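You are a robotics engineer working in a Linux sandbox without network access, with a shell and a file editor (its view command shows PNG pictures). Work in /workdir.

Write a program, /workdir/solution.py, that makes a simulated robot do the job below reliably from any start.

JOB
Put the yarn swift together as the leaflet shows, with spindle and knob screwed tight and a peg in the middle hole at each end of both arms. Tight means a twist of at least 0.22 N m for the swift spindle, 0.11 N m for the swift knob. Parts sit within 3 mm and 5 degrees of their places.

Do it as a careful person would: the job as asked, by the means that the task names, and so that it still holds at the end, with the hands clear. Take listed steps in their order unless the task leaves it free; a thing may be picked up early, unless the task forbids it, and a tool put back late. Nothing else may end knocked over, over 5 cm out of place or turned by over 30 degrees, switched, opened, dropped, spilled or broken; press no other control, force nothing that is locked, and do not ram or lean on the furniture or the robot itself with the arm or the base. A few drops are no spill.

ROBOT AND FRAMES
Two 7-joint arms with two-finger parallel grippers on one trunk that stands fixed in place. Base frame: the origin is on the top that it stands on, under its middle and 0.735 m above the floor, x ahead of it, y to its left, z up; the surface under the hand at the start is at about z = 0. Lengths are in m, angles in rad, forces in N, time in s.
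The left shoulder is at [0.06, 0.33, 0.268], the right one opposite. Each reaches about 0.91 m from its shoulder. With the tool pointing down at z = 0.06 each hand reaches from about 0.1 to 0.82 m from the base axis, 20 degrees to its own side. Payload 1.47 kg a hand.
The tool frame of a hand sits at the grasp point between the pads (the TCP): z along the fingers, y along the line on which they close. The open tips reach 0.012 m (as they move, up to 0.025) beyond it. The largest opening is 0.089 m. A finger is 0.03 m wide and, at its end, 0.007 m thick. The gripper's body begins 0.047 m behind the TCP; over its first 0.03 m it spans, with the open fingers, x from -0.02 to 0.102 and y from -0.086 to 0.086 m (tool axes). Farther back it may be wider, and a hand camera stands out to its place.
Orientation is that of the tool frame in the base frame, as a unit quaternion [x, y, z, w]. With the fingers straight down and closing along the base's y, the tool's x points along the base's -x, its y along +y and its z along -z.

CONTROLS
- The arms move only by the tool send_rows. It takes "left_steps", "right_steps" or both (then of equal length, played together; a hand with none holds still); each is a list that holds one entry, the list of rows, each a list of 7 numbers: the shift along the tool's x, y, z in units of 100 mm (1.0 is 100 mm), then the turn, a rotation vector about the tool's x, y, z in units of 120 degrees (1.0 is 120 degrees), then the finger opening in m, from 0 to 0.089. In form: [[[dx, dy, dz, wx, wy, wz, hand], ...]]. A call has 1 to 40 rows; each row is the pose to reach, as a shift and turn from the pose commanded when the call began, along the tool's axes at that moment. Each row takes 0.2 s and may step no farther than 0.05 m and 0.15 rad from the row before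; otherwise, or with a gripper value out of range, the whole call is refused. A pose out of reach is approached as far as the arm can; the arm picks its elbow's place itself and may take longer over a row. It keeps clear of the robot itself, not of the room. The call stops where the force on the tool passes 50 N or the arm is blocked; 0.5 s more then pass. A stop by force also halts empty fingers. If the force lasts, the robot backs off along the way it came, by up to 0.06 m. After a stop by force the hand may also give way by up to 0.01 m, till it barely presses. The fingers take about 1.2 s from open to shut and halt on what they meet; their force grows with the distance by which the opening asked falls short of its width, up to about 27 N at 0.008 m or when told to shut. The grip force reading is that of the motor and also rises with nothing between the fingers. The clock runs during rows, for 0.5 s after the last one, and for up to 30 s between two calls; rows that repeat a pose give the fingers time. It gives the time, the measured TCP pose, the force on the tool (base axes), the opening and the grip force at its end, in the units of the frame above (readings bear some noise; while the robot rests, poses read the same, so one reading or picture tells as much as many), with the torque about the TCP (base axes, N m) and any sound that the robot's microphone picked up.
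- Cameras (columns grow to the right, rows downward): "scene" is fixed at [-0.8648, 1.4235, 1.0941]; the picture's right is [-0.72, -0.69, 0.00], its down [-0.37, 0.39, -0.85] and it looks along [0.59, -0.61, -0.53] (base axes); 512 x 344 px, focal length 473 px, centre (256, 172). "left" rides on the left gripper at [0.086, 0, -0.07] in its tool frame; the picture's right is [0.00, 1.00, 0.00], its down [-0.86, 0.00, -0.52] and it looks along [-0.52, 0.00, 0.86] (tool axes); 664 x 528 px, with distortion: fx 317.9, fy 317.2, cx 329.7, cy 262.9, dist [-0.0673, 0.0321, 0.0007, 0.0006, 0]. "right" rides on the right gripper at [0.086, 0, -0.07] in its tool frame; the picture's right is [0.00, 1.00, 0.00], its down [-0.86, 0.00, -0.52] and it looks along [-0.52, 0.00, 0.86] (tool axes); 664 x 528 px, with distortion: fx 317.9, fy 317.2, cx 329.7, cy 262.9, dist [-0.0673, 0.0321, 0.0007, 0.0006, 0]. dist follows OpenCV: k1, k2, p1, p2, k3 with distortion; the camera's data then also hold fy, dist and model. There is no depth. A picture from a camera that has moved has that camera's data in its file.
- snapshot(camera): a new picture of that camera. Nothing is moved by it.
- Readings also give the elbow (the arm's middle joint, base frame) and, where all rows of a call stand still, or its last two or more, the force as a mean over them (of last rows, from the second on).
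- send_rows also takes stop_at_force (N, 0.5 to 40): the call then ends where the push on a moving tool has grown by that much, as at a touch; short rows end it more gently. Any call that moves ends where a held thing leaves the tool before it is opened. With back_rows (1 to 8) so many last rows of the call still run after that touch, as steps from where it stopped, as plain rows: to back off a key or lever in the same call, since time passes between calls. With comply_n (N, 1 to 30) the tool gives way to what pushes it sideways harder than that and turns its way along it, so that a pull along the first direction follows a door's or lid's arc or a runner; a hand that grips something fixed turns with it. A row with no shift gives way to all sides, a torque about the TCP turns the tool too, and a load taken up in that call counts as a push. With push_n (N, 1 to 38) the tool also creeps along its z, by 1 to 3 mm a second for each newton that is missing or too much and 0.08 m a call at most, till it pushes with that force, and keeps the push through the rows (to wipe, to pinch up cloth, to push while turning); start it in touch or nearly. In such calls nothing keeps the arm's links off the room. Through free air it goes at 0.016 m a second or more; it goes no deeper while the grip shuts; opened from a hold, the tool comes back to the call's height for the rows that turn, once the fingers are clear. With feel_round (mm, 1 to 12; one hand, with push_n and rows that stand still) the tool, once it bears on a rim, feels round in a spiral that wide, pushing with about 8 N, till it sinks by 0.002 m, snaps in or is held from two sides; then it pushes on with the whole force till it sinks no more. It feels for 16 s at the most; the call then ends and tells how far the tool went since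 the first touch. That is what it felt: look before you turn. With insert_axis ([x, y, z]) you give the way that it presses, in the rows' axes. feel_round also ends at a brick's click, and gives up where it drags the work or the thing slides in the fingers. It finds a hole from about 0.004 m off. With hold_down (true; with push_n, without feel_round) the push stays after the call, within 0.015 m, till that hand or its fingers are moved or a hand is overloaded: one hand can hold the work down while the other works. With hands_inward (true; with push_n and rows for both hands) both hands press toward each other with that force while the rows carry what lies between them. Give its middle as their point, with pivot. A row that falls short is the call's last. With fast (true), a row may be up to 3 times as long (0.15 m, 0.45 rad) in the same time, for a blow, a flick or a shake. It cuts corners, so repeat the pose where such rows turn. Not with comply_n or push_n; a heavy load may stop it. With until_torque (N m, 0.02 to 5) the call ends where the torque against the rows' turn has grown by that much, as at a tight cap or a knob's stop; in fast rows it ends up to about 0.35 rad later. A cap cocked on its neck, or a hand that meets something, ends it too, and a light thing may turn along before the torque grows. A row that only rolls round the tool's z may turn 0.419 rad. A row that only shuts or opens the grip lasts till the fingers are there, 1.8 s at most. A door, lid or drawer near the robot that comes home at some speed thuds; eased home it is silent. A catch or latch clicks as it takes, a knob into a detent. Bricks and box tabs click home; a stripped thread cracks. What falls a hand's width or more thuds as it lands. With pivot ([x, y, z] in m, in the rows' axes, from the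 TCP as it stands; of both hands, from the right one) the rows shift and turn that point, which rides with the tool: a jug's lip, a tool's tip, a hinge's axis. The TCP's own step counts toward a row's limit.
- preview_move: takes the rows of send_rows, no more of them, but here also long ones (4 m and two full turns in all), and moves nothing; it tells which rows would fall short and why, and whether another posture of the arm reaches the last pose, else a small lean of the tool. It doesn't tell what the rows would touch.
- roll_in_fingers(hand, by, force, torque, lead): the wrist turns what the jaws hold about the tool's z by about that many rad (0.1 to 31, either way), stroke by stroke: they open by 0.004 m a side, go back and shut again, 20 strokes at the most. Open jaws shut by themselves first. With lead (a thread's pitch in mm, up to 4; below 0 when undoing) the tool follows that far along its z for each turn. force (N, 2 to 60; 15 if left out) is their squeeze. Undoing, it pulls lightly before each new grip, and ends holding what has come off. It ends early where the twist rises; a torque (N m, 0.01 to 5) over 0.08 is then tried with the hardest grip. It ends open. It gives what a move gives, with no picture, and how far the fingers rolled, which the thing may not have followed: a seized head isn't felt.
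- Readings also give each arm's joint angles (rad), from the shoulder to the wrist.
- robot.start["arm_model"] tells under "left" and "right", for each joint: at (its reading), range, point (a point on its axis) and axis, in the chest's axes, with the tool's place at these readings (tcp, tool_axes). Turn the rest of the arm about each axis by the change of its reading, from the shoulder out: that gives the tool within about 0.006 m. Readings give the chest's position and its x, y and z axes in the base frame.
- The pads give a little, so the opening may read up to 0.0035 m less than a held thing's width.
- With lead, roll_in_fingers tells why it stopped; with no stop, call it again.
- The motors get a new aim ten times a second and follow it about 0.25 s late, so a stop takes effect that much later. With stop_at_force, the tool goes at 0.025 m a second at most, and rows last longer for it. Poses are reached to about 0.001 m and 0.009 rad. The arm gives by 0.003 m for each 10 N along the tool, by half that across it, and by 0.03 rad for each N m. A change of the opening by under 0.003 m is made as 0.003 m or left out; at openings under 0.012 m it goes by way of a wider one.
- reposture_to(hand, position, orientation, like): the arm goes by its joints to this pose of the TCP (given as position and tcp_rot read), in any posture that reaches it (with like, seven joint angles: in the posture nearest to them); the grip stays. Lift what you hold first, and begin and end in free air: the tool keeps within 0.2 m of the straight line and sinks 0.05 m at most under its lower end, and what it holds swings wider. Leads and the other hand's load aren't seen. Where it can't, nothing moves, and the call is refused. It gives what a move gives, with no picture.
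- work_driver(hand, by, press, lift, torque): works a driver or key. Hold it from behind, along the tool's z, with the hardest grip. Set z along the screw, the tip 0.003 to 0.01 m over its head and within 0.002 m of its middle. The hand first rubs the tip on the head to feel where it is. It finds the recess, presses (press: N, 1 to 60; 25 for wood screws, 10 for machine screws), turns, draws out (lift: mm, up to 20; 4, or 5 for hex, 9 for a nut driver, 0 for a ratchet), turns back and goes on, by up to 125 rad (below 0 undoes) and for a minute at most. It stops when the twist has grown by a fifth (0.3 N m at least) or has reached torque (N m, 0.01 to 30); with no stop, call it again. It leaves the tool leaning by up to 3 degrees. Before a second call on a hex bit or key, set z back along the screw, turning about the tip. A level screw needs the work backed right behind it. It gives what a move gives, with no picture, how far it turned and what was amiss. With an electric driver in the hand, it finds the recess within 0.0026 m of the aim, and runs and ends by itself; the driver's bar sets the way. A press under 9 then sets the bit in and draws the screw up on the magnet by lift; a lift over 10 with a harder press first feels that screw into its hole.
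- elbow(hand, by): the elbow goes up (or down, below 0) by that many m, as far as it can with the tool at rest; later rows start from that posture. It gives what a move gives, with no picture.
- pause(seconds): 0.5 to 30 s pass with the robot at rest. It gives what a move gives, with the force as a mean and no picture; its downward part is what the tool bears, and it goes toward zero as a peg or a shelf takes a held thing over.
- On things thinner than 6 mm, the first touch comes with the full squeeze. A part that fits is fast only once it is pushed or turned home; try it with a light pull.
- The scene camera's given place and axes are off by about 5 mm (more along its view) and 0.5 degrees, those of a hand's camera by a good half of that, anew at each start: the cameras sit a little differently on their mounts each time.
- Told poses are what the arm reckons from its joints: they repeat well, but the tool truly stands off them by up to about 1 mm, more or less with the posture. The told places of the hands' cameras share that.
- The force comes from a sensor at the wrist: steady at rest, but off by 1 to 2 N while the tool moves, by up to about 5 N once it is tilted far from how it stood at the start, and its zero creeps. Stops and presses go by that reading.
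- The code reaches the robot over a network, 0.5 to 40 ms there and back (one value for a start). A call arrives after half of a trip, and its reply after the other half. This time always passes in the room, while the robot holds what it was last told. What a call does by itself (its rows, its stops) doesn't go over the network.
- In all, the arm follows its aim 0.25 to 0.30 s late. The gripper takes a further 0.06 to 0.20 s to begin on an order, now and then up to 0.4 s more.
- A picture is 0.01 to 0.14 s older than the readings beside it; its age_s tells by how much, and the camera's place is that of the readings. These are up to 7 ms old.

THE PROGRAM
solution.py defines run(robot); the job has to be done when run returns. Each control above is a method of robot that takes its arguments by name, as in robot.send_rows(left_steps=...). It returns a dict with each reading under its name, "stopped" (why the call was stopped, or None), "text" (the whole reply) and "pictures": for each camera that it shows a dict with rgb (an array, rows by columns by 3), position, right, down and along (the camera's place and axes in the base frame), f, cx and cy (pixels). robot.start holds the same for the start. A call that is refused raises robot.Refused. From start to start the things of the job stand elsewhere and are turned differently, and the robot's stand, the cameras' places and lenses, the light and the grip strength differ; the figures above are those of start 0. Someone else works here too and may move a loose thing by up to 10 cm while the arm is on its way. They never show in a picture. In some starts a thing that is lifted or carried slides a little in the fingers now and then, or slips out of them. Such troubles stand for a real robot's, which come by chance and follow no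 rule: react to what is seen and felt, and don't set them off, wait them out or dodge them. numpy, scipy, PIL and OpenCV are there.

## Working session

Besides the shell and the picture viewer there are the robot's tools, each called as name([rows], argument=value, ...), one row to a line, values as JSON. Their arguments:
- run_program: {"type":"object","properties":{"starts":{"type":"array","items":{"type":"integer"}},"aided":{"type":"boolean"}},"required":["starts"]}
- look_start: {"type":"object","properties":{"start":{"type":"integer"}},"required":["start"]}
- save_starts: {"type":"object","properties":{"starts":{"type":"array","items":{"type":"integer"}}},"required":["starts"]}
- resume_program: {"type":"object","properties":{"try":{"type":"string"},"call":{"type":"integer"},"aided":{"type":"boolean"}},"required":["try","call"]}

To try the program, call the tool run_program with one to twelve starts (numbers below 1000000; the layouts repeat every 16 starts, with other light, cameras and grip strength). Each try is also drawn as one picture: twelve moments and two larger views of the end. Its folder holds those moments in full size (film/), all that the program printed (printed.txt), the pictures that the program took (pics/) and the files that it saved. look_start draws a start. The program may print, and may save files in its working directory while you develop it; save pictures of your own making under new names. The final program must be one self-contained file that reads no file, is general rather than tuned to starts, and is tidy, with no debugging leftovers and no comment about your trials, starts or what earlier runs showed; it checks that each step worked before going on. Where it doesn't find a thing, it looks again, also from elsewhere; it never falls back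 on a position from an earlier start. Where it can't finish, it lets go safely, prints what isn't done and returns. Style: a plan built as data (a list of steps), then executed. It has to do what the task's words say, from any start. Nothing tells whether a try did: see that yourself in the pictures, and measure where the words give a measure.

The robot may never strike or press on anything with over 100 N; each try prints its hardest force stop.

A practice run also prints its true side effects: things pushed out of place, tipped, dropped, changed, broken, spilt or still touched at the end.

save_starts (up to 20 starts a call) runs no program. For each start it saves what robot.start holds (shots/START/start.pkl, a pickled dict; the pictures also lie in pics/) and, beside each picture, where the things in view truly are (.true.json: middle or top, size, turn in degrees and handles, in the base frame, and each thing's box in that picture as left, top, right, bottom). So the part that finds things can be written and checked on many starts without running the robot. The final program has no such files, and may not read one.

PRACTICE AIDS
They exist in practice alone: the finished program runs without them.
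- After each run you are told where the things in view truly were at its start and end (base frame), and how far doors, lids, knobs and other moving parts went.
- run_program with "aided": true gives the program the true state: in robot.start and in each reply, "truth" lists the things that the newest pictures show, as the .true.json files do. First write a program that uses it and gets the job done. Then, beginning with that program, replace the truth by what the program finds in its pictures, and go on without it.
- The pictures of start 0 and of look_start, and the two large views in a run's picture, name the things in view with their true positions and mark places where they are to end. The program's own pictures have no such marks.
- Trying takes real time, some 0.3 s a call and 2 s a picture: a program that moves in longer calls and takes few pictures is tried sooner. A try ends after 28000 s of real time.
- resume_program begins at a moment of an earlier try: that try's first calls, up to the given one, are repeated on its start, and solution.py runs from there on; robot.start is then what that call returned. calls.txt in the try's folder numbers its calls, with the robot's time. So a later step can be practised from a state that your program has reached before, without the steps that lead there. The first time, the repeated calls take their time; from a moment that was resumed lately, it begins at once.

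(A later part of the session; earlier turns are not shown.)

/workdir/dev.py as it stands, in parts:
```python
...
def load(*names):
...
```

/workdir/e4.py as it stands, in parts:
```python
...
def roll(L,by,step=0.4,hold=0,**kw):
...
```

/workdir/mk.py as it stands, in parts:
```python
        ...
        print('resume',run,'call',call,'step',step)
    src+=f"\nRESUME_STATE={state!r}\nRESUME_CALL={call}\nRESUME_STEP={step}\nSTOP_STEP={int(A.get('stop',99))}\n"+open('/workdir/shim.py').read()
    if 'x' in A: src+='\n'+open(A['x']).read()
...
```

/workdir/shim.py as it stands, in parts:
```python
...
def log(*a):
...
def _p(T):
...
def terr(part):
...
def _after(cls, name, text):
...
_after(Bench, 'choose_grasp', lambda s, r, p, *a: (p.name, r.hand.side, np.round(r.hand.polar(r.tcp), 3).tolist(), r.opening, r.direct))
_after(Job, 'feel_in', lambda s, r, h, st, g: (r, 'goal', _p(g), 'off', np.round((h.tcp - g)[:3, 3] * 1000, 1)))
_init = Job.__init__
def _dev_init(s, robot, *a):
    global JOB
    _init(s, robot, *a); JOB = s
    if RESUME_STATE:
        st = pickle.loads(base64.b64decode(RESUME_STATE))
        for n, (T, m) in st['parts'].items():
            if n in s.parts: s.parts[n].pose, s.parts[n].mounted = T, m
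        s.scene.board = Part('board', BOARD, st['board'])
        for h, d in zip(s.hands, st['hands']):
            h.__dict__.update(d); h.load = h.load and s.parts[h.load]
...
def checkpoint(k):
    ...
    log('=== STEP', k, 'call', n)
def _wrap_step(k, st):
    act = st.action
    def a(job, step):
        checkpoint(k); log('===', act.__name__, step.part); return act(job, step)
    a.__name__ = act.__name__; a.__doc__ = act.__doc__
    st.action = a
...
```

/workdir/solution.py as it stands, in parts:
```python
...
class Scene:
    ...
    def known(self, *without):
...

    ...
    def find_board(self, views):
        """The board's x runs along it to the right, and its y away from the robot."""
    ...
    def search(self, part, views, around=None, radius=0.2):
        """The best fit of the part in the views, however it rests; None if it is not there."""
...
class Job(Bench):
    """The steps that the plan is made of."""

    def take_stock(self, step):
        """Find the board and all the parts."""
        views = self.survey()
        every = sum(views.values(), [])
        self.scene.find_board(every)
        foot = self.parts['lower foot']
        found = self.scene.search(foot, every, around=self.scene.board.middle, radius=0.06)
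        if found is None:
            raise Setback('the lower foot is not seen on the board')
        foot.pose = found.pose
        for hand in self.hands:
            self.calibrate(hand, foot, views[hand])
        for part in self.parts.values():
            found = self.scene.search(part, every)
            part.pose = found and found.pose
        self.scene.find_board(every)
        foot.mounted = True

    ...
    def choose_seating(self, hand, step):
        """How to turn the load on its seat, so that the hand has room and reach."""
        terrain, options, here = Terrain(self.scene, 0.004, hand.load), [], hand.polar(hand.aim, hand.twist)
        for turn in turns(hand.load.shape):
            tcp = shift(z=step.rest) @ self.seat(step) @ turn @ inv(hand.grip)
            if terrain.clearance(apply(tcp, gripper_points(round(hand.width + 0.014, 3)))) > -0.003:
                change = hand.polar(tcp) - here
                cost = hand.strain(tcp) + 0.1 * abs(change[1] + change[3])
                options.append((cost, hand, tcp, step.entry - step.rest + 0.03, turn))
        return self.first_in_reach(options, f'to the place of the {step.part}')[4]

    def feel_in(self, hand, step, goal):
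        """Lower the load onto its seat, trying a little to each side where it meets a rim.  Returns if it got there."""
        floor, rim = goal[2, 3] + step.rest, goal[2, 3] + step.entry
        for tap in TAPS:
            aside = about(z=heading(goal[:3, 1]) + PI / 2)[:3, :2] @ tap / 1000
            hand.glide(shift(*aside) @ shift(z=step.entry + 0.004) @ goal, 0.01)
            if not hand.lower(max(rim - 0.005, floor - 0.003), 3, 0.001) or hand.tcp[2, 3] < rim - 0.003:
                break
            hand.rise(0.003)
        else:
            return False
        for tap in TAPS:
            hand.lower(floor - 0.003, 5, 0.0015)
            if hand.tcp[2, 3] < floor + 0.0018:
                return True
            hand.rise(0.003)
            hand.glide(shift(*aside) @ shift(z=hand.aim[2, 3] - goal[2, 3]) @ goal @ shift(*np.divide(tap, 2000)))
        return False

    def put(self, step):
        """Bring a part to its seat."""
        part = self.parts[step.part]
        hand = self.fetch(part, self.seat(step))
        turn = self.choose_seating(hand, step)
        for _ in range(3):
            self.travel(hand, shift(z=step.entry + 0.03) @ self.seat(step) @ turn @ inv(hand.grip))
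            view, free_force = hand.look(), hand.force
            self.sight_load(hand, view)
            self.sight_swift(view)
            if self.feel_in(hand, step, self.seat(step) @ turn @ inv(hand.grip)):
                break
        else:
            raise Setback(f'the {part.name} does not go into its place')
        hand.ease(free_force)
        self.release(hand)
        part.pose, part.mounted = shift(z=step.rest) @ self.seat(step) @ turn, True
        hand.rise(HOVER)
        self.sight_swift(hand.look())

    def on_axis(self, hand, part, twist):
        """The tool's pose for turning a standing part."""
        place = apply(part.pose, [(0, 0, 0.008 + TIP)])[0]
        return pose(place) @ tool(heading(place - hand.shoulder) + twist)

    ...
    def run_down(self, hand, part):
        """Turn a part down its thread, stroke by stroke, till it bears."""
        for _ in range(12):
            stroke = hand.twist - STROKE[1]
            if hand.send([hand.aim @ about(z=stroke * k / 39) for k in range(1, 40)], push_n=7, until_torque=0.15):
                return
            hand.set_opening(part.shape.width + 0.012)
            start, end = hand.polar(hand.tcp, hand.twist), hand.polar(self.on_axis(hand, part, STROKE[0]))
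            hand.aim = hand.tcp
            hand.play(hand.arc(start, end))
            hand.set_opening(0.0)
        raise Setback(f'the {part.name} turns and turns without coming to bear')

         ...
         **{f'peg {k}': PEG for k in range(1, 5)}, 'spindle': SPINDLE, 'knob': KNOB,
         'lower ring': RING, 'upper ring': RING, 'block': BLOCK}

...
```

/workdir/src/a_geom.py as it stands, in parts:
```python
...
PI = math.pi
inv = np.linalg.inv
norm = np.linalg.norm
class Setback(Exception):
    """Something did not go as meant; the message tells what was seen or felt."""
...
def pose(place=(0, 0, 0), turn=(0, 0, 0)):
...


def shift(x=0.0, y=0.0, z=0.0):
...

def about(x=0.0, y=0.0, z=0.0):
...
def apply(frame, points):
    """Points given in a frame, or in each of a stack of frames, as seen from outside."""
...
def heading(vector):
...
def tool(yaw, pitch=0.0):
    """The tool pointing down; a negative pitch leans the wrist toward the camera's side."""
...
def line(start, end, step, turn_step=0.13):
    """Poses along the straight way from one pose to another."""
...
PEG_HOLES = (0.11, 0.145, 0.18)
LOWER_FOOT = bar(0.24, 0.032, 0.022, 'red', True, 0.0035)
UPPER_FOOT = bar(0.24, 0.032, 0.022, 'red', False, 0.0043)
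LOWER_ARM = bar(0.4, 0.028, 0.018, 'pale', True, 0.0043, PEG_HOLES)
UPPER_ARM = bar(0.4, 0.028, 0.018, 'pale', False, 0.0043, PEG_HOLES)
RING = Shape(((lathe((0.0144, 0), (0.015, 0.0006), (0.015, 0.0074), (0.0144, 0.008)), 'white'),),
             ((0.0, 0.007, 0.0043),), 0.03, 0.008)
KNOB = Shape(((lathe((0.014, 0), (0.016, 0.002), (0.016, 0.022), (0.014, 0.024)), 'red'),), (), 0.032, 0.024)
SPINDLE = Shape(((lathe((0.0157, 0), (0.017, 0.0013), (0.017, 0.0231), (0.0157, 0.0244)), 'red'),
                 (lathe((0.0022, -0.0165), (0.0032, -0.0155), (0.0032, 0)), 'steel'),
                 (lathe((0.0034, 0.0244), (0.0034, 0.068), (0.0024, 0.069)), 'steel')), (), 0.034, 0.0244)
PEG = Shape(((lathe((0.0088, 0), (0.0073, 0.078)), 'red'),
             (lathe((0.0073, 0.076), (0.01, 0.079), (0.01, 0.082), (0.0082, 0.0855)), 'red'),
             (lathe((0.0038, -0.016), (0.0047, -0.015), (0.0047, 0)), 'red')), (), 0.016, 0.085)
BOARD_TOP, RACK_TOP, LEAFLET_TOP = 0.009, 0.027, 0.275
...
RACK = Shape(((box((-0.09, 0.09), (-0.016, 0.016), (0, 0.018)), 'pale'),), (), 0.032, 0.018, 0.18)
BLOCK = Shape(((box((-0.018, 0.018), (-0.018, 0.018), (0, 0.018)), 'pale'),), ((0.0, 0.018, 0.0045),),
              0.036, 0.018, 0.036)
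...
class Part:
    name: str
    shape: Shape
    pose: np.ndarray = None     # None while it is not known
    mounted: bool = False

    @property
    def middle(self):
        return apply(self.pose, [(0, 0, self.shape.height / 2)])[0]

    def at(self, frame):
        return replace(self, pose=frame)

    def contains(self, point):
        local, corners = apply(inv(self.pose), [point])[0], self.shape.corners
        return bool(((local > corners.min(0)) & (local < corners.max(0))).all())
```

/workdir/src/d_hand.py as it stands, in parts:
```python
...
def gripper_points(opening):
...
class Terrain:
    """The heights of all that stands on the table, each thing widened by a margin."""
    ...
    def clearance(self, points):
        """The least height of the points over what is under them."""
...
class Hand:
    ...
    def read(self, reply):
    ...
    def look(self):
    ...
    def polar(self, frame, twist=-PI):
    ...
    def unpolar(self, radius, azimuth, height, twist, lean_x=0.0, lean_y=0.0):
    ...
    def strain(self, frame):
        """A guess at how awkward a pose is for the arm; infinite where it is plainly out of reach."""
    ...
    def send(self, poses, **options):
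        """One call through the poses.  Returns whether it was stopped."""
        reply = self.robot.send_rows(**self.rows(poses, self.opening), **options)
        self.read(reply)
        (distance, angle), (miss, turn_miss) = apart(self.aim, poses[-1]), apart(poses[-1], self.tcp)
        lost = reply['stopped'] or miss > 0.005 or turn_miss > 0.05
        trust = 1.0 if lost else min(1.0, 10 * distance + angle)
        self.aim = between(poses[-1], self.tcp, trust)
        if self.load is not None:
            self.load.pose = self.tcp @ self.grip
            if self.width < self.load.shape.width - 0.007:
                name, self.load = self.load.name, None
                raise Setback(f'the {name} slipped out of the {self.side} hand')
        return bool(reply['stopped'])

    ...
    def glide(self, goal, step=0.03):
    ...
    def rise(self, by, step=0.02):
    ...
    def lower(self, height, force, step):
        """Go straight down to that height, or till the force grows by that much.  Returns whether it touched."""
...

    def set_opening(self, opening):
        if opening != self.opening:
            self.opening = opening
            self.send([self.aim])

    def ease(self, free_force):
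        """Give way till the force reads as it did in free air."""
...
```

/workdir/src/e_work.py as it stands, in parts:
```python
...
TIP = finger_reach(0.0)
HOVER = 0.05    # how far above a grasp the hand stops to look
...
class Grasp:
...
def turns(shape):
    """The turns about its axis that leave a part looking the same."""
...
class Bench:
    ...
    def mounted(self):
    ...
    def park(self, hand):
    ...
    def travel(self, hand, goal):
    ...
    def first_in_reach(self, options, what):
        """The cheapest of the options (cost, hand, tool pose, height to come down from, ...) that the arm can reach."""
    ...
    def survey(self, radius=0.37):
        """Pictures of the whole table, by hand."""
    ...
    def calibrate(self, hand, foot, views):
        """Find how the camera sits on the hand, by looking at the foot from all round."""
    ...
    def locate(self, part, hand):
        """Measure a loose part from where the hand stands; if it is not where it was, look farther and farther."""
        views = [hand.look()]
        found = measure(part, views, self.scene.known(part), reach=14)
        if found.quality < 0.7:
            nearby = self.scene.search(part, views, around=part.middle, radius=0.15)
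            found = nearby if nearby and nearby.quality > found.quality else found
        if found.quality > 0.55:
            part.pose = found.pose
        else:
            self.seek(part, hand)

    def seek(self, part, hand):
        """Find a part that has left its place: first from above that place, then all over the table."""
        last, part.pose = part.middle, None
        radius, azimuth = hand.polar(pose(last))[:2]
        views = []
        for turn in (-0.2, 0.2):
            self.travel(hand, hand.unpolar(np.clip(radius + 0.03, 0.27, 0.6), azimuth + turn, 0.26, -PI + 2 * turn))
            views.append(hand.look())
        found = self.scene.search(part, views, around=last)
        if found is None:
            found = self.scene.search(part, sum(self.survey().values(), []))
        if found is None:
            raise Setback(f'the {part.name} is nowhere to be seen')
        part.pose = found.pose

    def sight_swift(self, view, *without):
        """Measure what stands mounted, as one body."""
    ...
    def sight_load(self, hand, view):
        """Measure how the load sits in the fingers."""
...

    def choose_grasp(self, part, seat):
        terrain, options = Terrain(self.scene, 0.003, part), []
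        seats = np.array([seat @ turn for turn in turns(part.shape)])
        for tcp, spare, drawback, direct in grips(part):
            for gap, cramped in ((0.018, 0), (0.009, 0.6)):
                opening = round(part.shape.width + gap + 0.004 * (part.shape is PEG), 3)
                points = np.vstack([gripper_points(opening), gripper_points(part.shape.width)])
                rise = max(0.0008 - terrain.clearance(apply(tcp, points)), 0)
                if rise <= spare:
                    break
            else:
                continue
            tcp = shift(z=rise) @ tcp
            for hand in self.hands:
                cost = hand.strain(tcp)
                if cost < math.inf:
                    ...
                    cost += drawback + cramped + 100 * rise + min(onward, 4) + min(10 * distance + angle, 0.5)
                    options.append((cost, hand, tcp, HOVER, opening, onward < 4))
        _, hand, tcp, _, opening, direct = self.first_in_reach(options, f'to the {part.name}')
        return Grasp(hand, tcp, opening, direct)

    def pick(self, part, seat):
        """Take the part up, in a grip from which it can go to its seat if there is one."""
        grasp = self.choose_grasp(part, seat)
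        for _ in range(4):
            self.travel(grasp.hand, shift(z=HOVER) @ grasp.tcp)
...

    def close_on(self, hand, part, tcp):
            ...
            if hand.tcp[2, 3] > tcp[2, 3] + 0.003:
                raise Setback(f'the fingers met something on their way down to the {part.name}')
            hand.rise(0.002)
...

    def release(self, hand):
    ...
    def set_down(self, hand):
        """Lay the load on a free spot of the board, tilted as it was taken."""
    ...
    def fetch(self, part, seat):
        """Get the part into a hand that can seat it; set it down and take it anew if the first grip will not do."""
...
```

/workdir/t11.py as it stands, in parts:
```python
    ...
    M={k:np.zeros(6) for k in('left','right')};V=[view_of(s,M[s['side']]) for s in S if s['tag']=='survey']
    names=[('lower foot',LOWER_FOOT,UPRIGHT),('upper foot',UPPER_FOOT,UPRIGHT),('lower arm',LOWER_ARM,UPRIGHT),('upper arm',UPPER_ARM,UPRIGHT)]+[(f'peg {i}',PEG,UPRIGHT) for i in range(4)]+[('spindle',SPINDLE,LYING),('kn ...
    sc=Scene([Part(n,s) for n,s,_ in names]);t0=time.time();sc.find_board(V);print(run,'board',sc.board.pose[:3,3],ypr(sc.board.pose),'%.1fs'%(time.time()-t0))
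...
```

```bash
cd /workdir && for d in runs/*; do echo $d $(stat -c '%y' $d/solution.py | cut -c12-19) $(stat -c '%y' $d/film.png | cut -c12-19) $(tail -1 $d/calls.txt | cut -c1-60); done; ls -la --time-style=full-iso *.py | sort -k7 | cut -c30- | tail -22; ls pics | head -50
```

```text
runs/002_start0 00:16:18 00:00:00 39 45.1 s snapshot
runs/003_start0 00:20:47 00:00:00 83 101.6 s snapshot
runs/004_start15 00:28:13 00:00:00 195 43.5 s send_rows
runs/005_start8 00:34:40 00:00:00 40 69.5 s snapshot
runs/006_start8 00:41:05 00:00:00 84 81.3 s snapshot
runs/007_start8 00:45:24 00:00:00 100 263.6 s snapshot
runs/008_start8 01:11:40 00:00:00 160 236.0 s snapshot
runs/009_start0 01:33:25 00:00:00 2 8.4 s send_rows
runs/009_start15 01:33:22 00:00:00 107 128.6 s send_rows
runs/010_start0 01:38:25 00:00:00 108 125.0 s send_rows
runs/010_start12 01:38:24 00:00:00 108 121.0 s send_rows
runs/010_start3 01:38:23 00:00:00 107 125.5 s send_rows
runs/010_start9 01:38:24 00:00:00 108 125.2 s send_rows
runs/011_start8 01:46:58 00:00:00 239 310.9 s snapshot
runs/012_start8 02:07:13 00:00:00 247 338.7 s send_rows
runs/013_start8 02:21:45 00:00:00 186 221.9 s send_rows
runs/014_start8 03:33:22 00:00:00 91 192.0 s snapshot
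runs/015_start8 04:30:13 00:00:00 197 396.5 s snapshot
runs/016_start8 05:31:29 00:00:00 282 559.5 s snapshot
3 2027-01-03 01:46:35.098030358 +0000 e6.py
5 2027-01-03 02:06:29.973895109 +0000 e7.py
8 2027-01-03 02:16:58.521436671 +0000 t5.py
2 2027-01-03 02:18:22.846871843 +0000 t7.py
0 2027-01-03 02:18:50.637941609 +0000 t6.py
4 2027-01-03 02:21:07.762993343 +0000 e8.py
2 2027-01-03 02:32:09.642677707 +0000 t8.py
8 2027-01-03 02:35:58.370953347 +0000 dev.py
3 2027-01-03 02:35:58.374953346 +0000 t9.py
2 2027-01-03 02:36:28.205178265 +0000 t10.py
5 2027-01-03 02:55:02.257660705 +0000 t12.py
8 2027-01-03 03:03:52.098878181 +0000 t13.py
7 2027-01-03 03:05:11.343424120 +0000 t14.py
0 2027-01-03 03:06:54.222353094 +0000 t15.py
1 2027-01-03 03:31:46.446802988 +0000 mk.py
0 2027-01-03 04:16:07.015099397 +0000 sh.py
2 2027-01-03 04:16:07.015405447 +0000 t11.py
7 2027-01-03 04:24:40.889797318 +0000 t16.py
0 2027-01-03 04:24:40.971333012 +0000 _all.py
5 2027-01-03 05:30:22.427978411 +0000 shim.py
5 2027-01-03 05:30:22.434221991 +0000 x1.py
9 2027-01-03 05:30:22.621510812 +0000 solution.py
a.png
b.png
m_left0.png
m_left1.png
m_right0.png
m_right1.png
s0.png
s1.png
s10.png
s11.png
s12.png
s13.png
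s14.png
s15.png
s16.png
s17.png
s18.png
s19.png
s2.png
s20.png
s21.png
s22.png
s23.png
s24.png
s3.png
s4.png
s5.png
s6.png
s7.png
s8.png
s9.png
```

```bash
cd /workdir && cat runs/015_start8/log.txt | cut -c1-200 | head -120 | grep -v "n1  \|n22 " | head -75; cat runs/011_start8/printed.txt | cut -c1-200 | tail -50
```

```text
=== STEP 3 call 91
      #93 201s send l n19  [130.5 741.5 331.5] w46.9 F [ 0.4 -0.5 -0.7] T [ 0.09  0.05 -0.01] 
      #95 211s send r n20  [340.8  99.9 116. ] w88.9 F [ 0.4 -0.2 -0.5] T [0.01 0.08 0.  ] 
      #97 shot 0 right
    sight_swift ('sh0.95', [('lower foot', '0.91', '(340.9 100.8 9.6 y90.1 t0.1)'), ('upper foot', '0.99', '(340.9 100.8 9.6 y-180.0 t0.1)'), ('spindle', '1.00', '(340.9 100.8 37.9 y45.1 t0.1)')], 'er
      #98 214s send r n3  [341.3 101.5 117.8] w49.9 F [ 0.2 -0.2 -0.5] T [0.02 0.05 0.  ] 
      #99 217s send r n13 {'stop_at_force': 5} [340.8 101.7  67.4] w49.9 F [ 0.  -0.3 -0.5] T [0.04 0.02 0.  ] 
   T swift spindle [0.341, 0.101, 0.063] -123.0 0
   T lower swift foot [0.341, 0.101, 0.02] -90.0 0
      #101 228s send r n39 {'push_n': 7, 'until_torque': 0.1} [341.3 101.8  66.8] w34.1 F [-0.7 -4.6  6.5] T [0.02 0.06 0.03] 
      #102 228s send r n2  [341.2 101.7  66.8] w34.1 F [0.4 0.9 2.9] T [-0.04 -0.01 -0.01] 
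      #104 233s send r n13  [341.2 100.2  65.1] w45.5 F [-0.3 -0.2 -0.4] T [ 0.   -0.03  0.  ] 
      #106 242s send r n39 {'push_n': 7, 'until_torque': 0.1} [342.3 101.2  65.1] w34.1 F [-0.8 -3.   8. ] T [-0.05  0.08  0.04] 
      #107 243s send r n2  [342.2 101.2  65.1] w34.1 F [1.4 1.4 3. ] T [-0.04 -0.02  0.  ] 
      #109 248s send r n13  [341.5 100.1  63.2] w45.5 F [ 0.  -0.5 -0.2] T [0.06 0.   0.01] 
      #111 261s send r n39 {'push_n': 7, 'until_torque': 0.1} [343.  100.5  62.5] w33.2 F [ 0.6 -2.7  7.5] T [ 0.   -0.06  0.02] 
      #112 262s send r n2  [342.8 100.4  62.5] w33.2 F [1.6 2.5 2.1] T [-0.1   0.01  0.01] 
      #114 266s send r n13  [340.5  99.4  61.6] w46.4 F [-0.5  0.1  0.1] T [-0.03 -0.05 -0.01] 
      #116 278s send r n39 {'push_n': 7, 'until_torque': 0.1} [342.7 100.   60.4] w34.1 F [ 0.7 -2.4  7.8] T [-0.03  0.04  0.02] 
      #117 279s send r n2  [342.6  99.9  60.4] w34.1 F [1.3 1.6 3.1] T [ 0.01  0.01 -0.01] 
      #119 283s send r n13  [340.9  99.5  58.7] w45.5 F [-0.1 -0.4 -0.2] T [ 0.06 -0.02  0.  ] 
      #121 294s send r n39 {'push_n': 7, 'until_torque': 0.1} [342.9  99.8  57.9] w34.1 F [ 1.  -0.2  6.5] T [-0.1   0.05  0.03] 
      #122 294s send r n2  [343.   99.8  57.9] w34.1 F [ 0.6 -1.   5.7] T [-0.09  0.05  0.  ] 
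      #124 299s send r n13  [341.4  99.6  55.2] w45.5 F [-0.3 -0.2 -0.3] T [ 0.02 -0.04  0.  ] 
      #126 303s send r n39 {'push_n': 7, 'until_torque': 0.1} [341.2 100.2  55.7] w33.7 F [-0.3 -0.4  0.5] T [ 0.08 -0.02 -0.04] stopped in row 7 (right hand): the torque grew by the amount asked; the
      #127 shot 1 right
   T swift spindle [0.342, 0.1, 0.059] -4.0 0
   T lower swift foot [0.342, 0.1, 0.02] -90.0 0
      #128 304s send r n2  [341.2 100.2  55.7] w33.7 F [-0.2 -0.3  0. ] T [ 0.02 -0.03 -0.04] 
      #130 306s send r n5  [340.9  99.7 105.7] w49.9 F [-0.3 -0.4  0. ] T [ 0.05 -0.03 -0.01] 
      #131 shot 2 right
    sight_swift ('sh0.97', [('lower foot', '0.98', '(342.0 100.3 9.5 y89.9 t0.1)'), ('upper foot', '0.99', '(342.0 100.3 9.5 y-179.8 t0.1)'), ('spindle', '0.71', '(342.1 100.3 31.5 y90.1 t0.1)')], 'er
   T swift spindle [0.342, 0.1, 0.059] -4.0 0
   T lower swift foot [0.342, 0.1, 0.02] -90.0 0
      #133 316s send r n19  [ 131.  -742.2  332.3] w49.9 F [-0.1 -0.1 -0.2] T [ 0.   -0.01  0.  ] 
      #136 322s send l n2  [342.9 206.4  91.4] w46.9 F [ 0.6 -0.6 -0.4] T [ 0.07  0.08 -0.05] 
      #138 324s send l n3  [342.9 206.4  91.3] w46.9 F [ 0.7 -0.7 -0.3] T [ 0.08  0.09 -0.05] 
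      #139 327s send l n13 {'stop_at_force': 5} [342.9 206.   41. ] w46.9 F [ 0.4 -0.7 -0.4] T [ 0.08  0.05 -0.03] 
      #141 shot 3 left
   T swift spindle [0.342, 0.1, 0.059] -4.0 0
   T lower swift foot [0.342, 0.1, 0.02] -90.0 0
      #143 336s send r n11  [339.5  99.5 110.3] w49.9 F [ 0.1 -0.1 -0.2] T [ 0.    0.02 -0.02] 
      #144 shot 4 right
    sight_swift ('sh0.94', [('lower foot', '0.96', '(343.0 101.3 9.3 y90.0 t0.1)'), ('upper foot', '0.94', '(343.0 101.3 9.3 y-179.0 t0.1)'), ('spindle', '0.54', '(343.1 101.2 31.3 y90.5 t0.1)')], 'er
      #145 338s send r n3  [342.8 101.7 111.3] w49.9 F [-0.3 -0.3 -0.2] T [ 0.03 -0.04 -0.01] 
      #146 341s send r n13 {'stop_at_force': 5} [342.7 101.2  61.4] w49.9 F [-0.4 -0.5 -0.2] T [ 0.06 -0.06  0.  ] 
   T swift spindle [0.342, 0.101, 0.059] -4.0 0
   T lower swift foot [0.342, 0.101, 0.02] -90.0 0
=== STEP held call 147
      #148 343s send r n3  [342.7 101.   61.4] w34.1 F [-0.8 -1.9  1. ] T [-0.02  0.    0.03] 
      #149 344s send r n3  [342.6 100.9  61.4] w34.1 F [-1.1 -1.5  0.1] T [ 0.14 -0.07 -0.04] 
      #150 346s send r n3  [342.6 100.8  61.4] w34.1 F [-0.7 -0.6  0.1] T [ 0.07 -0.04  0.  ] 
      #151 347s send r n3  [342.5 100.8  61.4] w34.1 F [-0.7 -0.9  0.5] T [ 0.08 -0.15 -0.04] 
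      #152 348s send r n3  [342.5 100.8  61.4] w34.1 F [0.  0.  0.1] T [ 0.16  0.08 -0.03] 
      #153 349s send r n3  [342.6 100.8  61.4] w34.1 F [0.1 0.4 0.1] T [-0.03  0.05  0.02] 
      #154 350s send r n3  [342.5 100.8  61.4] w34.1 F [-0.7 -0.6  0.6] T [ 0.05 -0.05  0.02] 
      #155 351s send r n3  [342.4 100.8  61.4] w34.1 F [-0.2 -0.5 -0.1] T [ 0.03  0.05 -0.04] 
      #156 353s send r n3  [343.  101.   61.4] w34.1 F [-1.3 -1.4  0.3] T [ 0.05  0.1  -0.01] 
      #157 354s send r n3  [342.9 101.   61.4] w34.1 F [-0.8 -0.8 -0.4] T [ 0.15 -0.09 -0.03] 
      #158 355s send r n3  [342.7 100.9  61.4] w34.1 F [-1.1 -0.5 -0.1] T [ 0.04 -0.03 -0.01] 
      #159 356s send r n3  [342.6 100.8  61.4] w34.1 F [-0.3 -0.1 -0.2] T [ 0.01  0.04 -0.04] 
      #160 357s send r n3  [342.5 100.9  61.4] w34.1 F [-0.4  0.1  0.2] T [-0.03  0.01 -0.04] 
      #161 358s send r n3  [342.5 100.8  61.4] w34.1 F [-0.6 -0.8  0.1] T [ 0.07  0.13 -0.05] 
      #162 shot 5 right
   T swift spindle [0.342, 0.101, 0.058] -28.0 0
   T lower swift foot [0.342, 0.101, 0.02] -90.0 0
      #163 360s send r n3  [342.5 100.8  61.4] w34.1 F [-0.6 -1.1  0.9] T [ 0.07 -0.11 -0.01] 
      #164 361s send r n3  [342.4 100.8  61.4] w34.1 F [-0.2 -0.2  0. ] T [ 0.01  0.03 -0.03] 
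      #165 362s send r n3  [342.9 101.1  61.4] w34.1 F [-0.1  0.1  0.1] T [ 0.01  0.14 -0.01] 
      #166 363s send r n3  [342.7 100.9  61.4] w34.1 F [-0.6 -1.3  1.3] T [ 0.14  0.08 -0.03] 
      #167 364s send r n3  [342.6 100.9  61.4] w34.1 F [-0.4 -1.5  0.3] T [ 0.07 -0.03 -0.04] 
      #168 365s send r n3  [342.6 100.9  61.4] w34.1 F [-0.1 -0.6  0.3] T [ 0.08  0.04 -0.05] 
      #169 366s send r n3  [342.5 100.9  61.4] w34.1 F [ 0.2  0.1 -0.1] T [0.03 0.11 0.01] 
      #170 368s send r n3  [342.4 100.9  61.4] w34.1 F [-0.1  0.3  0.3] T [ 0.04 -0.03 -0.01] 
      #171 369s send r n3  [342.5 100.9  61.4] w34.1 F [ 0.  -0.4  0.3] T [ 0.06  0.   -0.04] 
grip [0.2259 0.5538 0.0347] w 0.0299 F [ 0.2 -0.6 -0.1] T [ 0.1   0.02 -0.01] t 248.4 
   T bearing ring [0.111, 0.545, 0.004] -33.0 0 
   T bearing ring [0.346, 0.098, 0.108] -89.0 0 
   T swift spindle [0.345, 0.097, 0.057] 70.0 0 
probe (0, 0) start [0.  0.  0.1] end [ 0.1 -0.3 -4.5] [ 0.  -0.3 -0.1] True 0.0299
probe (1, 0) start [ 0.5  0.7 -0.1] end [ 1.7  0.4 -4.2] [ 0.7 -0.4  0.3] True 0.0299
probe (-1, 0) start [-0.9 -0.5  0.3] end [-0.7  0.1 -5.8] [ 0.1 -0.4 -0.1] True 0.0299
probe (0, 1) start [0.2 0.9 0. ] end [-0.2  0.2 -5.2] [ 0.1 -0.3 -0.4] True 0.0299
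probe (0, -1) start [ 0.2 -1.2 -0.1] end [ 0.  -1.  -5.8] [ 0.1 -0.3  0.3] True 0.0299
probe (2, 0) start [ 2.1 -0.2  0.7] end [ 2.2 -0.1 -4.5] [ 0.5 -0.3 -0.2] True 0.0299
probe (-2, 0) start [-1.9 -0.6 -0.5] end [ -1.5  -0.7 -11.1] [ 0.4 -0.1 -0.1] False 0.0299
probe (0, 2) start [ 0.1  3.  -0.1] end [ 0.6  2.9 -4.4] [ 0.5 -0.3  0.2] True 0.0299
probe (0, -2) start [ 0.3 -1.8  0.8] end [ 0.5 -2.1 -4.8] [ 0.5 -0.3  0.1] True 0.0299
probe (3, 0) start [ 3.1  0.1 -0.5] end [ 3.4  0.7 -4.8] [ 0.2 -0.2 -0.1] True 0.0299
probe (-3, 0) start [-2.9  0.5  0.1] end [ -2.3   0.4 -10.7] [ 2.  -2.3 -0.6] False 0.0299
   T bearing ring [0.111, 0.545, 0.004] -33.0 0 
   T bearing ring [0.344, 0.098, 0.108] -89.0 6 
   T swift spindle [0.344, 0.098, 0.057] 70.0 0 
down [0.3452 0.0962 0.1237] w 0.0299 F [ 0.  -0.5 -0.1] T [0.11 0.05 0.  ] t 308.8 stopped in row 5 (left hand): the force on the tool changed by as much as was asked; the commanded pose now lies on t
   T upper swift foot [0.343, 0.099, 0.02] 14.0 0 
   T bearing ring [0.111, 0.545, 0.004] -33.0 0 
   T bearing ring [0.347, 0.097, 0.098] -98.0 55 
   T swift spindle [0.344, 0.098, 0.057] 70.0 0 
   T lower swift foot [0.344, 0.098, 0.02] -76.0 0 
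```

```bash
cd /workdir && python - <<'EOF'
import re
def sub(f,a,b):
    s=open(f).read(); assert s.count(a)==1,(f,a,s.count(a)); open(f,'w').write(s.replace(a,b))
sub('src/d_hand.py','''    def set_opening(self, opening):''','''    def roll(self, angle, step, **options):
        """Turn about the tool's axis, clockwise from above.  Returns whether it was stopped."""
        count = min(math.ceil(abs(angle) / step), 40)
        return self.send([self.aim @ about(z=angle * k / count) for k in range(1, count + 1)], **options)

    def set_opening(self, opening):''')
sub('src/e_work.py','''    def seek(self, part, hand):
        """Find a part that has left its place: first from above that place, then all over the table."""
        last, part.pose = part.middle, None
        radius, azimuth = hand.polar(pose(last))[:2]
        views = []
        for turn in (-0.2, 0.2):
            self.travel(hand, hand.unpolar(np.clip(radius + 0.03, 0.27, 0.6), azimuth + turn, 0.26, -PI + 2 * turn))
            views.append(hand.look())
        found = self.scene.search(part, views, around=last)
        if found is None:
            found = self.scene.search(part, sum(self.survey().values(), []))
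        if found is None:
            raise Setback(f'the {part.name} is nowhere to be seen')
        part.pose = found.pose
''','''    def overlook(self, place):
        """Two pictures of a place, from well above it."""
        hand = min(self.hands, key=lambda hand: abs(norm((place - hand.shoulder)[:2]) - 0.33))
        radius, azimuth = hand.polar(pose(place))[:2]
        views = []
        for turn in (-0.2, 0.2):
            self.travel(hand, hand.unpolar(np.clip(radius + 0.03, 0.27, 0.55), azimuth + turn, 0.26, -PI + 2 * turn))
            views.append(hand.look())
        return views

    def seek(self, part):
        """Find a part that is missing: first from above its last place, then all over the table."""
        found = None
        if part.pose is not None:
            last, part.pose = part.middle, None
            found = self.scene.search(part, self.overlook(last), around=last)
        for radius in (0.3, 0.45):
            found = found or self.scene.search(part, sum(self.survey(radius).values(), []))
        if found is None:
            raise Setback(f'the {part.name} is nowhere to be seen')
        part.pose = found.pose
''')
sub('src/e_work.py','self.seek(part, hand)','self.seek(part)')
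sub('src/e_work.py','''    def choose_grasp(self, part, seat):
        terrain, options = Terrain(self.scene, 0.003, part), []
''','''    def grasp_options(self, part, seat):
        terrain, options = Terrain(self.scene, 0.003, part), []
''')
sub('src/e_work.py','''                    options.append((cost, hand, tcp, HOVER, opening, onward < 4))
        _, hand, tcp, _, opening, direct = self.first_in_reach(options, f'to the {part.name}')
        return Grasp(hand, tcp, opening, direct)
''','''                    options.append((cost, hand, tcp, HOVER, opening, onward < 4, part))
        return options

    def choose_grasp(self, part, seat, alike=()):
        """The best grasp on the part.  If one of the alike parts is easier to take, the two change names."""
        options = [option for each in (part, *alike) for option in self.grasp_options(each, seat)]
        _, hand, tcp, _, opening, direct, chosen = self.first_in_reach(options, f'to the {part.name}')
        part.pose, chosen.pose = chosen.pose, part.pose
        return Grasp(hand, tcp, opening, direct)
''')
sub('src/e_work.py','''        grasp = self.choose_grasp(part, seat)
        for _ in range(4):''','''        if part.pose is None:
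            self.seek(part)
        alike = [each for each in self.scene.known(part) if each.shape is part.shape and not each.mounted]
        grasp = self.choose_grasp(part, seat, alike)
        for _ in range(4):''')
sub('src/d_hand.py','''                name, self.load = self.load.name, None
                raise Setback(f'the {name} slipped out of the {self.side} hand')''','''                part, self.load, self.load.astray = self.load, None, True
                raise Setback(f'the {part.name} slipped out of the {self.side} hand')''')
sub('src/a_geom.py','''    mounted: bool = False
''','''    mounted: bool = False
    astray: bool = False        # whether pose is only where it was lost
''')
sub('src/e_work.py','''        found = None
        if part.pose is not None:''','''        found, part.astray = None, False
        if part.pose is not None:''')
sub('src/e_work.py','''        if part.pose is None:
            self.seek(part)''','''        if part.pose is None or part.astray:
            self.seek(part)''')
EOF
cat > src/f_job.py <<'EOF'
# ---------------------------------------------------------------- the job

TAPS = [(0, 0), (1.3, 0), (-1.3, 0), (0, 1.3), (0, -1.3), (2.0, 1.3), (-2.0, -1.3), (2.0, -1.3), (-2.0, 1.3)]   # mm
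SEATED = 0.003
STROKE = (-0.75, -5.45)     # the tool's twist at the beginning and the end of a screwing stroke


class Job(Bench):
    """The steps that the plan is made of."""

    def take_stock(self, step):
        """Find the board and all the parts."""
        views = self.survey()
        every = sum(views.values(), [])
        self.scene.find_board(every)
        foot = self.parts['lower foot']
        found = self.scene.search(foot, every, around=self.scene.board.middle, radius=0.13)
        if found is None:
            raise Setback('the lower foot is not seen on the board')
        foot.pose = found.pose
        for hand in self.hands:
            self.calibrate(hand, foot, views[hand])
        for part in self.parts.values():
            if part.shape is not RACK:
                found = self.scene.search(part, every)
                part.pose = found and found.pose
        self.scene.find_board(every)
        pegs = np.array([part.pose[:2, 3] for part in self.scene.known() if part.shape is PEG])
        if len(pegs) > 1:
            row = np.linalg.svd(pegs - pegs.mean(0))[2][0]
            self.parts['rack'].pose = pose((*pegs.mean(0), BOARD_TOP), (0, 0, heading(row)))
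        foot.mounted = True

    def seat(self, step):
        return (self.parts[step.on] if step.on else self.scene.board).pose @ step.offset

    def choose_seating(self, hand, step):
        """How to turn the load on its seat, so that the hand has room and reach."""
        terrain, options, here = Terrain(self.scene, 0.004, hand.load), [], hand.polar(hand.aim, hand.twist)
        for turn in turns(hand.load.shape):
            tcp = shift(z=step.rest) @ self.seat(step) @ turn @ inv(hand.grip)
            if terrain.clearance(apply(tcp, gripper_points(round(hand.width + 0.014, 3)))) > -0.003:
                there = hand.polar(tcp)
                cost = hand.strain(tcp) + 0.1 * abs(there[1] + there[3] - here[1] - here[3])
                if step.fasten is Job.catch_thread:
                    cost += abs(there[3] - STROKE[0])
                options.append((cost, hand, tcp, step.entry - step.rest + 0.03, turn))
        return self.first_in_reach(options, f'to the place of the {step.part}')[4]

    def feel_in(self, hand, step, goal):
        """Lower the load onto its seat, trying a little to each side where it meets a rim.  Returns if it got there."""
        floor, rim = goal[2, 3] + step.rest, goal[2, 3] + step.entry
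        for tap in TAPS:
            aside = about(z=heading(goal[:3, 1]) + PI / 2)[:3, :2] @ tap / 1000
            hand.glide(shift(*aside) @ shift(z=step.entry + 0.004) @ goal, 0.01)
            if (not hand.lower(max(rim - 0.005, floor - 0.003), 3, 0.001)
                    or hand.tcp[2, 3] < max(rim - 0.003, floor + SEATED)):
                break
            hand.rise(0.003)
        else:
            return False
        for tap in TAPS:
            hand.lower(floor - 0.003, 5, 0.002)
            if hand.tcp[2, 3] < floor + SEATED:
                return True
            hand.rise(0.003)
            hand.glide(shift(*aside) @ shift(z=hand.aim[2, 3] - goal[2, 3]) @ goal @ shift(*np.divide(tap, 2000)))
        return False

    def put(self, step):
        """Bring a part to its seat."""
        part = self.parts[step.part]
        hand = self.fetch(part, self.seat(step))
        turn = self.choose_seating(hand, step)
        for _ in range(2):
            self.travel(hand, shift(z=step.entry + 0.03) @ self.seat(step) @ turn @ inv(hand.grip))
            view, free_force = hand.look(), hand.force
            self.sight_load(hand, view)
            self.sight_swift(view)
            goal = self.seat(step) @ turn @ inv(hand.grip)
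            if self.feel_in(hand, step, goal) and (step.fasten is None or step.fasten(self, hand, goal, free_force)):
                break
        else:
            raise Setback(f'the {part.name} does not go into its place')
        hand.ease(free_force)
        self.release(hand)
        part.pose = shift(z=step.rest * (step.fasten is not Job.press_home)) @ self.seat(step) @ turn
        part.mounted = True
        hand.rise(HOVER)
        self.sight_swift(hand.look())

    def catch_thread(self, hand, goal, free_force):
        """Give the load its first turn, and pull lightly.  Returns whether it holds."""
        hand.roll(hand.twist - STROKE[1], 0.12, push_n=5, until_torque=0.15)
        hand.ease(free_force)
        held = hand.send(line(hand.aim, shift(z=0.005) @ hand.aim, 0.0005), stop_at_force=2)
        return held

    def press_home(self, hand, goal, free_force):
        """Push the load down its hole.  Returns whether it went home."""
        for force in (8, 12, 16, 20):
            hand.lower(goal[2, 3] - 0.014, force, 0.001)
            if hand.tcp[2, 3] < goal[2, 3] + 0.001:
                break
        return True

    def on_axis(self, hand, part, twist):
        """The tool's pose for turning a standing part."""
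        place = apply(part.pose, [(0, 0, 0.008 + TIP)])[0]
        return pose(place) @ tool(heading(place - hand.shoulder) + twist)

    def grip_mounted(self, hand, part, where):
        """Grip a mounted part from above; where() gives the tool's pose for it."""
        self.travel(hand, shift(z=HOVER) @ where())
        hand.set_opening(part.shape.width + 0.016)
        self.sight_swift(hand.look())
        hand.glide(shift(z=HOVER) @ where())
        if hand.lower(where()[2, 3], 5, 0.004):
            raise Setback(f'the fingers met something on their way down to the {part.name}')
        hand.set_opening(0.0)

    def screw(self, step):
        """Turn a part down its thread, stroke by stroke, and tighten it; the push keeps the feet from turning."""
        part = self.parts[step.part]
        hand = min(self.hands, key=lambda hand: hand.strain(self.on_axis(hand, part, -PI)))
        self.grip_mounted(hand, part, lambda: self.on_axis(hand, part, STROKE[0]))
        for _ in range(16):
            if (hand.roll(hand.twist - STROKE[1], 0.12, push_n=7, until_torque=0.15)
                    and hand.roll(0.48, 0.012, push_n=step.push, until_torque=step.torque)):
                break
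            hand.set_opening(part.shape.width + 0.012)
            part.pose = shift(z=max(self.seat(step)[2, 3] - part.pose[2, 3], -0.0009)) @ part.pose
            hand.aim = hand.tcp
            hand.roll(hand.twist - STROKE[0], 0.4)
            hand.glide(self.on_axis(hand, part, STROKE[0]))
            hand.set_opening(0.0)
        else:
            raise Setback(f'the {part.name} turns and turns without coming to bear')
        self.release(hand)
        part.pose = self.seat(step)
        hand.aim = hand.tcp
        hand.rise(HOVER)
        self.sight_swift(hand.look())

    def inspect(self, step):
        for view in self.overlook(self.parts['lower foot'].middle):
            self.sight_swift(view)

    def recover(self):
        """Get both hands empty and clear."""
        for hand in self.hands:
            hand.aim = hand.tcp
            if hand.load is not None:
                self.set_down(hand)
            elif hand.opening == 0:
                self.release(hand)


@dataclass
class Step:
    action: object
    part: str = None
    on: str = None              # the part that it is placed by
    offset: np.ndarray = None   # its place in that part's frame
    entry: float = 0.0          # how far above its place it meets the rim or the tip
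    rest: float = 0.0           # how far above its place it comes to rest on a thread or in a tight hole
    fasten: object = None       # what is done then, before the fingers let go
    push: float = 0.0
    torque: float = 0.0


CROSSWISE = about(z=PI / 2)
PARTS = {'lower foot': LOWER_FOOT, 'upper foot': UPPER_FOOT, 'lower arm': LOWER_ARM, 'upper arm': UPPER_ARM,
         **{f'peg {k}': PEG for k in range(1, 5)}, 'spindle': SPINDLE, 'knob': KNOB,
         'lower ring': RING, 'upper ring': RING, 'block': BLOCK, 'rack': RACK}

PLAN = [
    Step(Job.take_stock),
    Step(Job.put, 'upper foot', 'lower foot', CROSSWISE, entry=0.022),
    Step(Job.put, 'spindle', 'lower foot', shift(z=0.022), entry=0.0165, rest=0.0063),
    Step(Job.screw, 'spindle', 'lower foot', shift(z=0.022), push=20, torque=0.4),
    Step(Job.put, 'lower ring', 'spindle', shift(z=0.0244), entry=0.0446),
    Step(Job.put, 'lower arm', 'lower foot', shift(z=0.0544), entry=0.0366),
    Step(Job.put, 'upper arm', 'lower arm', CROSSWISE, entry=0.0276),
    Step(Job.put, 'upper ring', 'spindle', shift(z=0.0504), entry=0.0186),
    Step(Job.put, 'knob', 'spindle', shift(z=0.0584), entry=0.0106, rest=0.009, fasten=Job.catch_thread),
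    Step(Job.screw, 'knob', 'spindle', shift(z=0.0584), push=12, torque=0.24),
    *(Step(Job.put, f'peg {k}', arm, shift(end * PEG_HOLES[1], 0, LOWER_ARM.height), entry=0.016, rest=0.011,
           fasten=Job.press_home)
      for k, (arm, end) in enumerate(itertools.product(('lower arm', 'upper arm'), (1, -1)), 1)),
    Step(Job.inspect),
]


def run(robot):
    job = Job(robot, [Part(name, shape) for name, shape in PARTS.items()])
    for step in PLAN:
        for _ in range(3):
            try:
                step.action(job, step)
                break
            except Setback as setback:
                print(setback)
                job.recover()
        else:
            return
    for hand in job.hands:
        job.park(hand)
EOF
python - <<'EOF'
def sub(f,a,b):
    s=open(f).read(); assert s.count(a)==1,(f,a,s.count(a)); open(f,'w').write(s.replace(a,b))
sub('/workdir/shim.py',"checkpoint(k); log('===', act.__name__, step.part); return act(job, step)","""checkpoint(k if k not in SEEN else '%dr%d' % (k, SEEN.count(k))); SEEN.append(k); log('===', act.__name__, step.part)
        try: act(job, step)
        except Setback as e:
            log('  !!', e); dump(); raise
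        for p in job.mounted(): log('      M', p.name, _p(p.pose), terr(p))
        dump()""")
sub('/workdir/shim.py',"def _wrap_step(k, st):","SEEN = []\ndef dump(): pickle.dump(JOB.left.robot.shots, open('shots.pkl', 'wb'))\ndef _wrap_step(k, st):")
sub('/workdir/shim.py',"for n, (T, m) in st['parts'].items():","for n, (T, m, *_) in st['parts'].items():")
sub('/workdir/shim.py',"_init = Job.__init__","""_after(Job, 'catch_thread', lambda s, r, h, g, f: (r, 'off', np.round((h.tcp - g)[:3, 3] * 1000, 1)))
_after(Job, 'press_home', lambda s, r, h, g, f: (r, 'off', np.round((h.tcp - g)[:3, 3] * 1000, 1)))
_after(Bench, 'set_down', lambda s, r, h: '')
_init = Job.__init__""")
sub('/workdir/shim.py',"_after(Job, 'feel_in',","_after(Job, 'feel_in',")
EOF
python mk.py && grep -n "^def fit" solution.py && sed -n 1,60p t11.py
```

```text
394:def fit(parts, views, slack, frame=None, swing=0.0, reach=8, others=(), mount=None):
1389:def fit(*a, **k):
from dev import *
import _all
def truth_err(part,truth):
    key={'lower foot':'lower swift foot','upper foot':'upper swift foot'}.get(part.name,[w for w in part.name.split() if w not in('lower','upper')][0])
    T=[x for x in truth if key in x['name'] and ('arm' not in part.name or (x['tilt']>90)==('upper' in part.name))]
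    if not T: return ''
    c=part.shape.corners;mid=apply(part.pose,[(c.min(0)+c.max(0))/2])[0]
    x=min(T,key=lambda x:norm(x['centre']-mid));return '%s tilt %.0f/%d'%(np.round((mid-x['centre'])*1000,1),np.degrees(tilt(part.pose)),x['tilt'])
if __name__=='__main__':
  for run in sys.argv[1:]:
    S=pickle.load(open(f'runs/{run}/shots.pkl','rb'));truth=[x for s in S for x in s['truth'] or []]
    M={k:np.zeros(6) for k in('left','right')};V=[view_of(s,M[s['side']]) for s in S if s['tag']=='survey']
    names=[('lower foot',LOWER_FOOT,UPRIGHT),('upper foot',UPPER_FOOT,UPRIGHT),('lower arm',LOWER_ARM,UPRIGHT),('upper arm',UPPER_ARM,UPRIGHT)]+[(f'peg {i}',PEG,UPRIGHT) for i in range(4)]+[('spindle',SPINDLE,LYING),('knob',KNOB,UPRIGHT),('ring 1',RING,UPRIGHT),('ring 2',RING,UPRIGHT),('block',BLOCK,UPRIGHT)]
    sc=Scene([Part(n,s) for n,s,_ in names]);t0=time.time();sc.find_board(V);print(run,'board',sc.board.pose[:3,3],ypr(sc.board.pose),'%.1fs'%(time.time()-t0))
    lf=sc.parts['lower foot'];t0=time.time();f=sc.search(lf,V,sc.board.middle,0.06);print('  pre',f and f.quality,f and f.pose[:3,3],'%.1fs'%(time.time()-t0))
    for side in M: fit([lf.at(squared(f.parts[0]))],[view_of(s,M[side]) for s in S if s['side']==side and s['tag'] in('cal','survey')],FLAT,reach=14,mount=M[side])
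    for v in V: v.refresh()
    for n,s,rest in names:
        t0=time.time();p=sc.parts[n];f=sc.search(p,V)
        if f: p.pose=f.pose;print('  %-11s q %.2f'%(n,f.quality),truth_err(p,truth) or p.pose[:3,3],'%.1fs'%(time.time()-t0))
        else: print('  %-11s NONE'%n)
    sc.find_board(V);print('  board',sc.board.pose[:3,3],ypr(sc.board.pose))
  sheet([draw(v,sc.known()+[sc.board]) for v in V[1:7]],scale=0.8)
```

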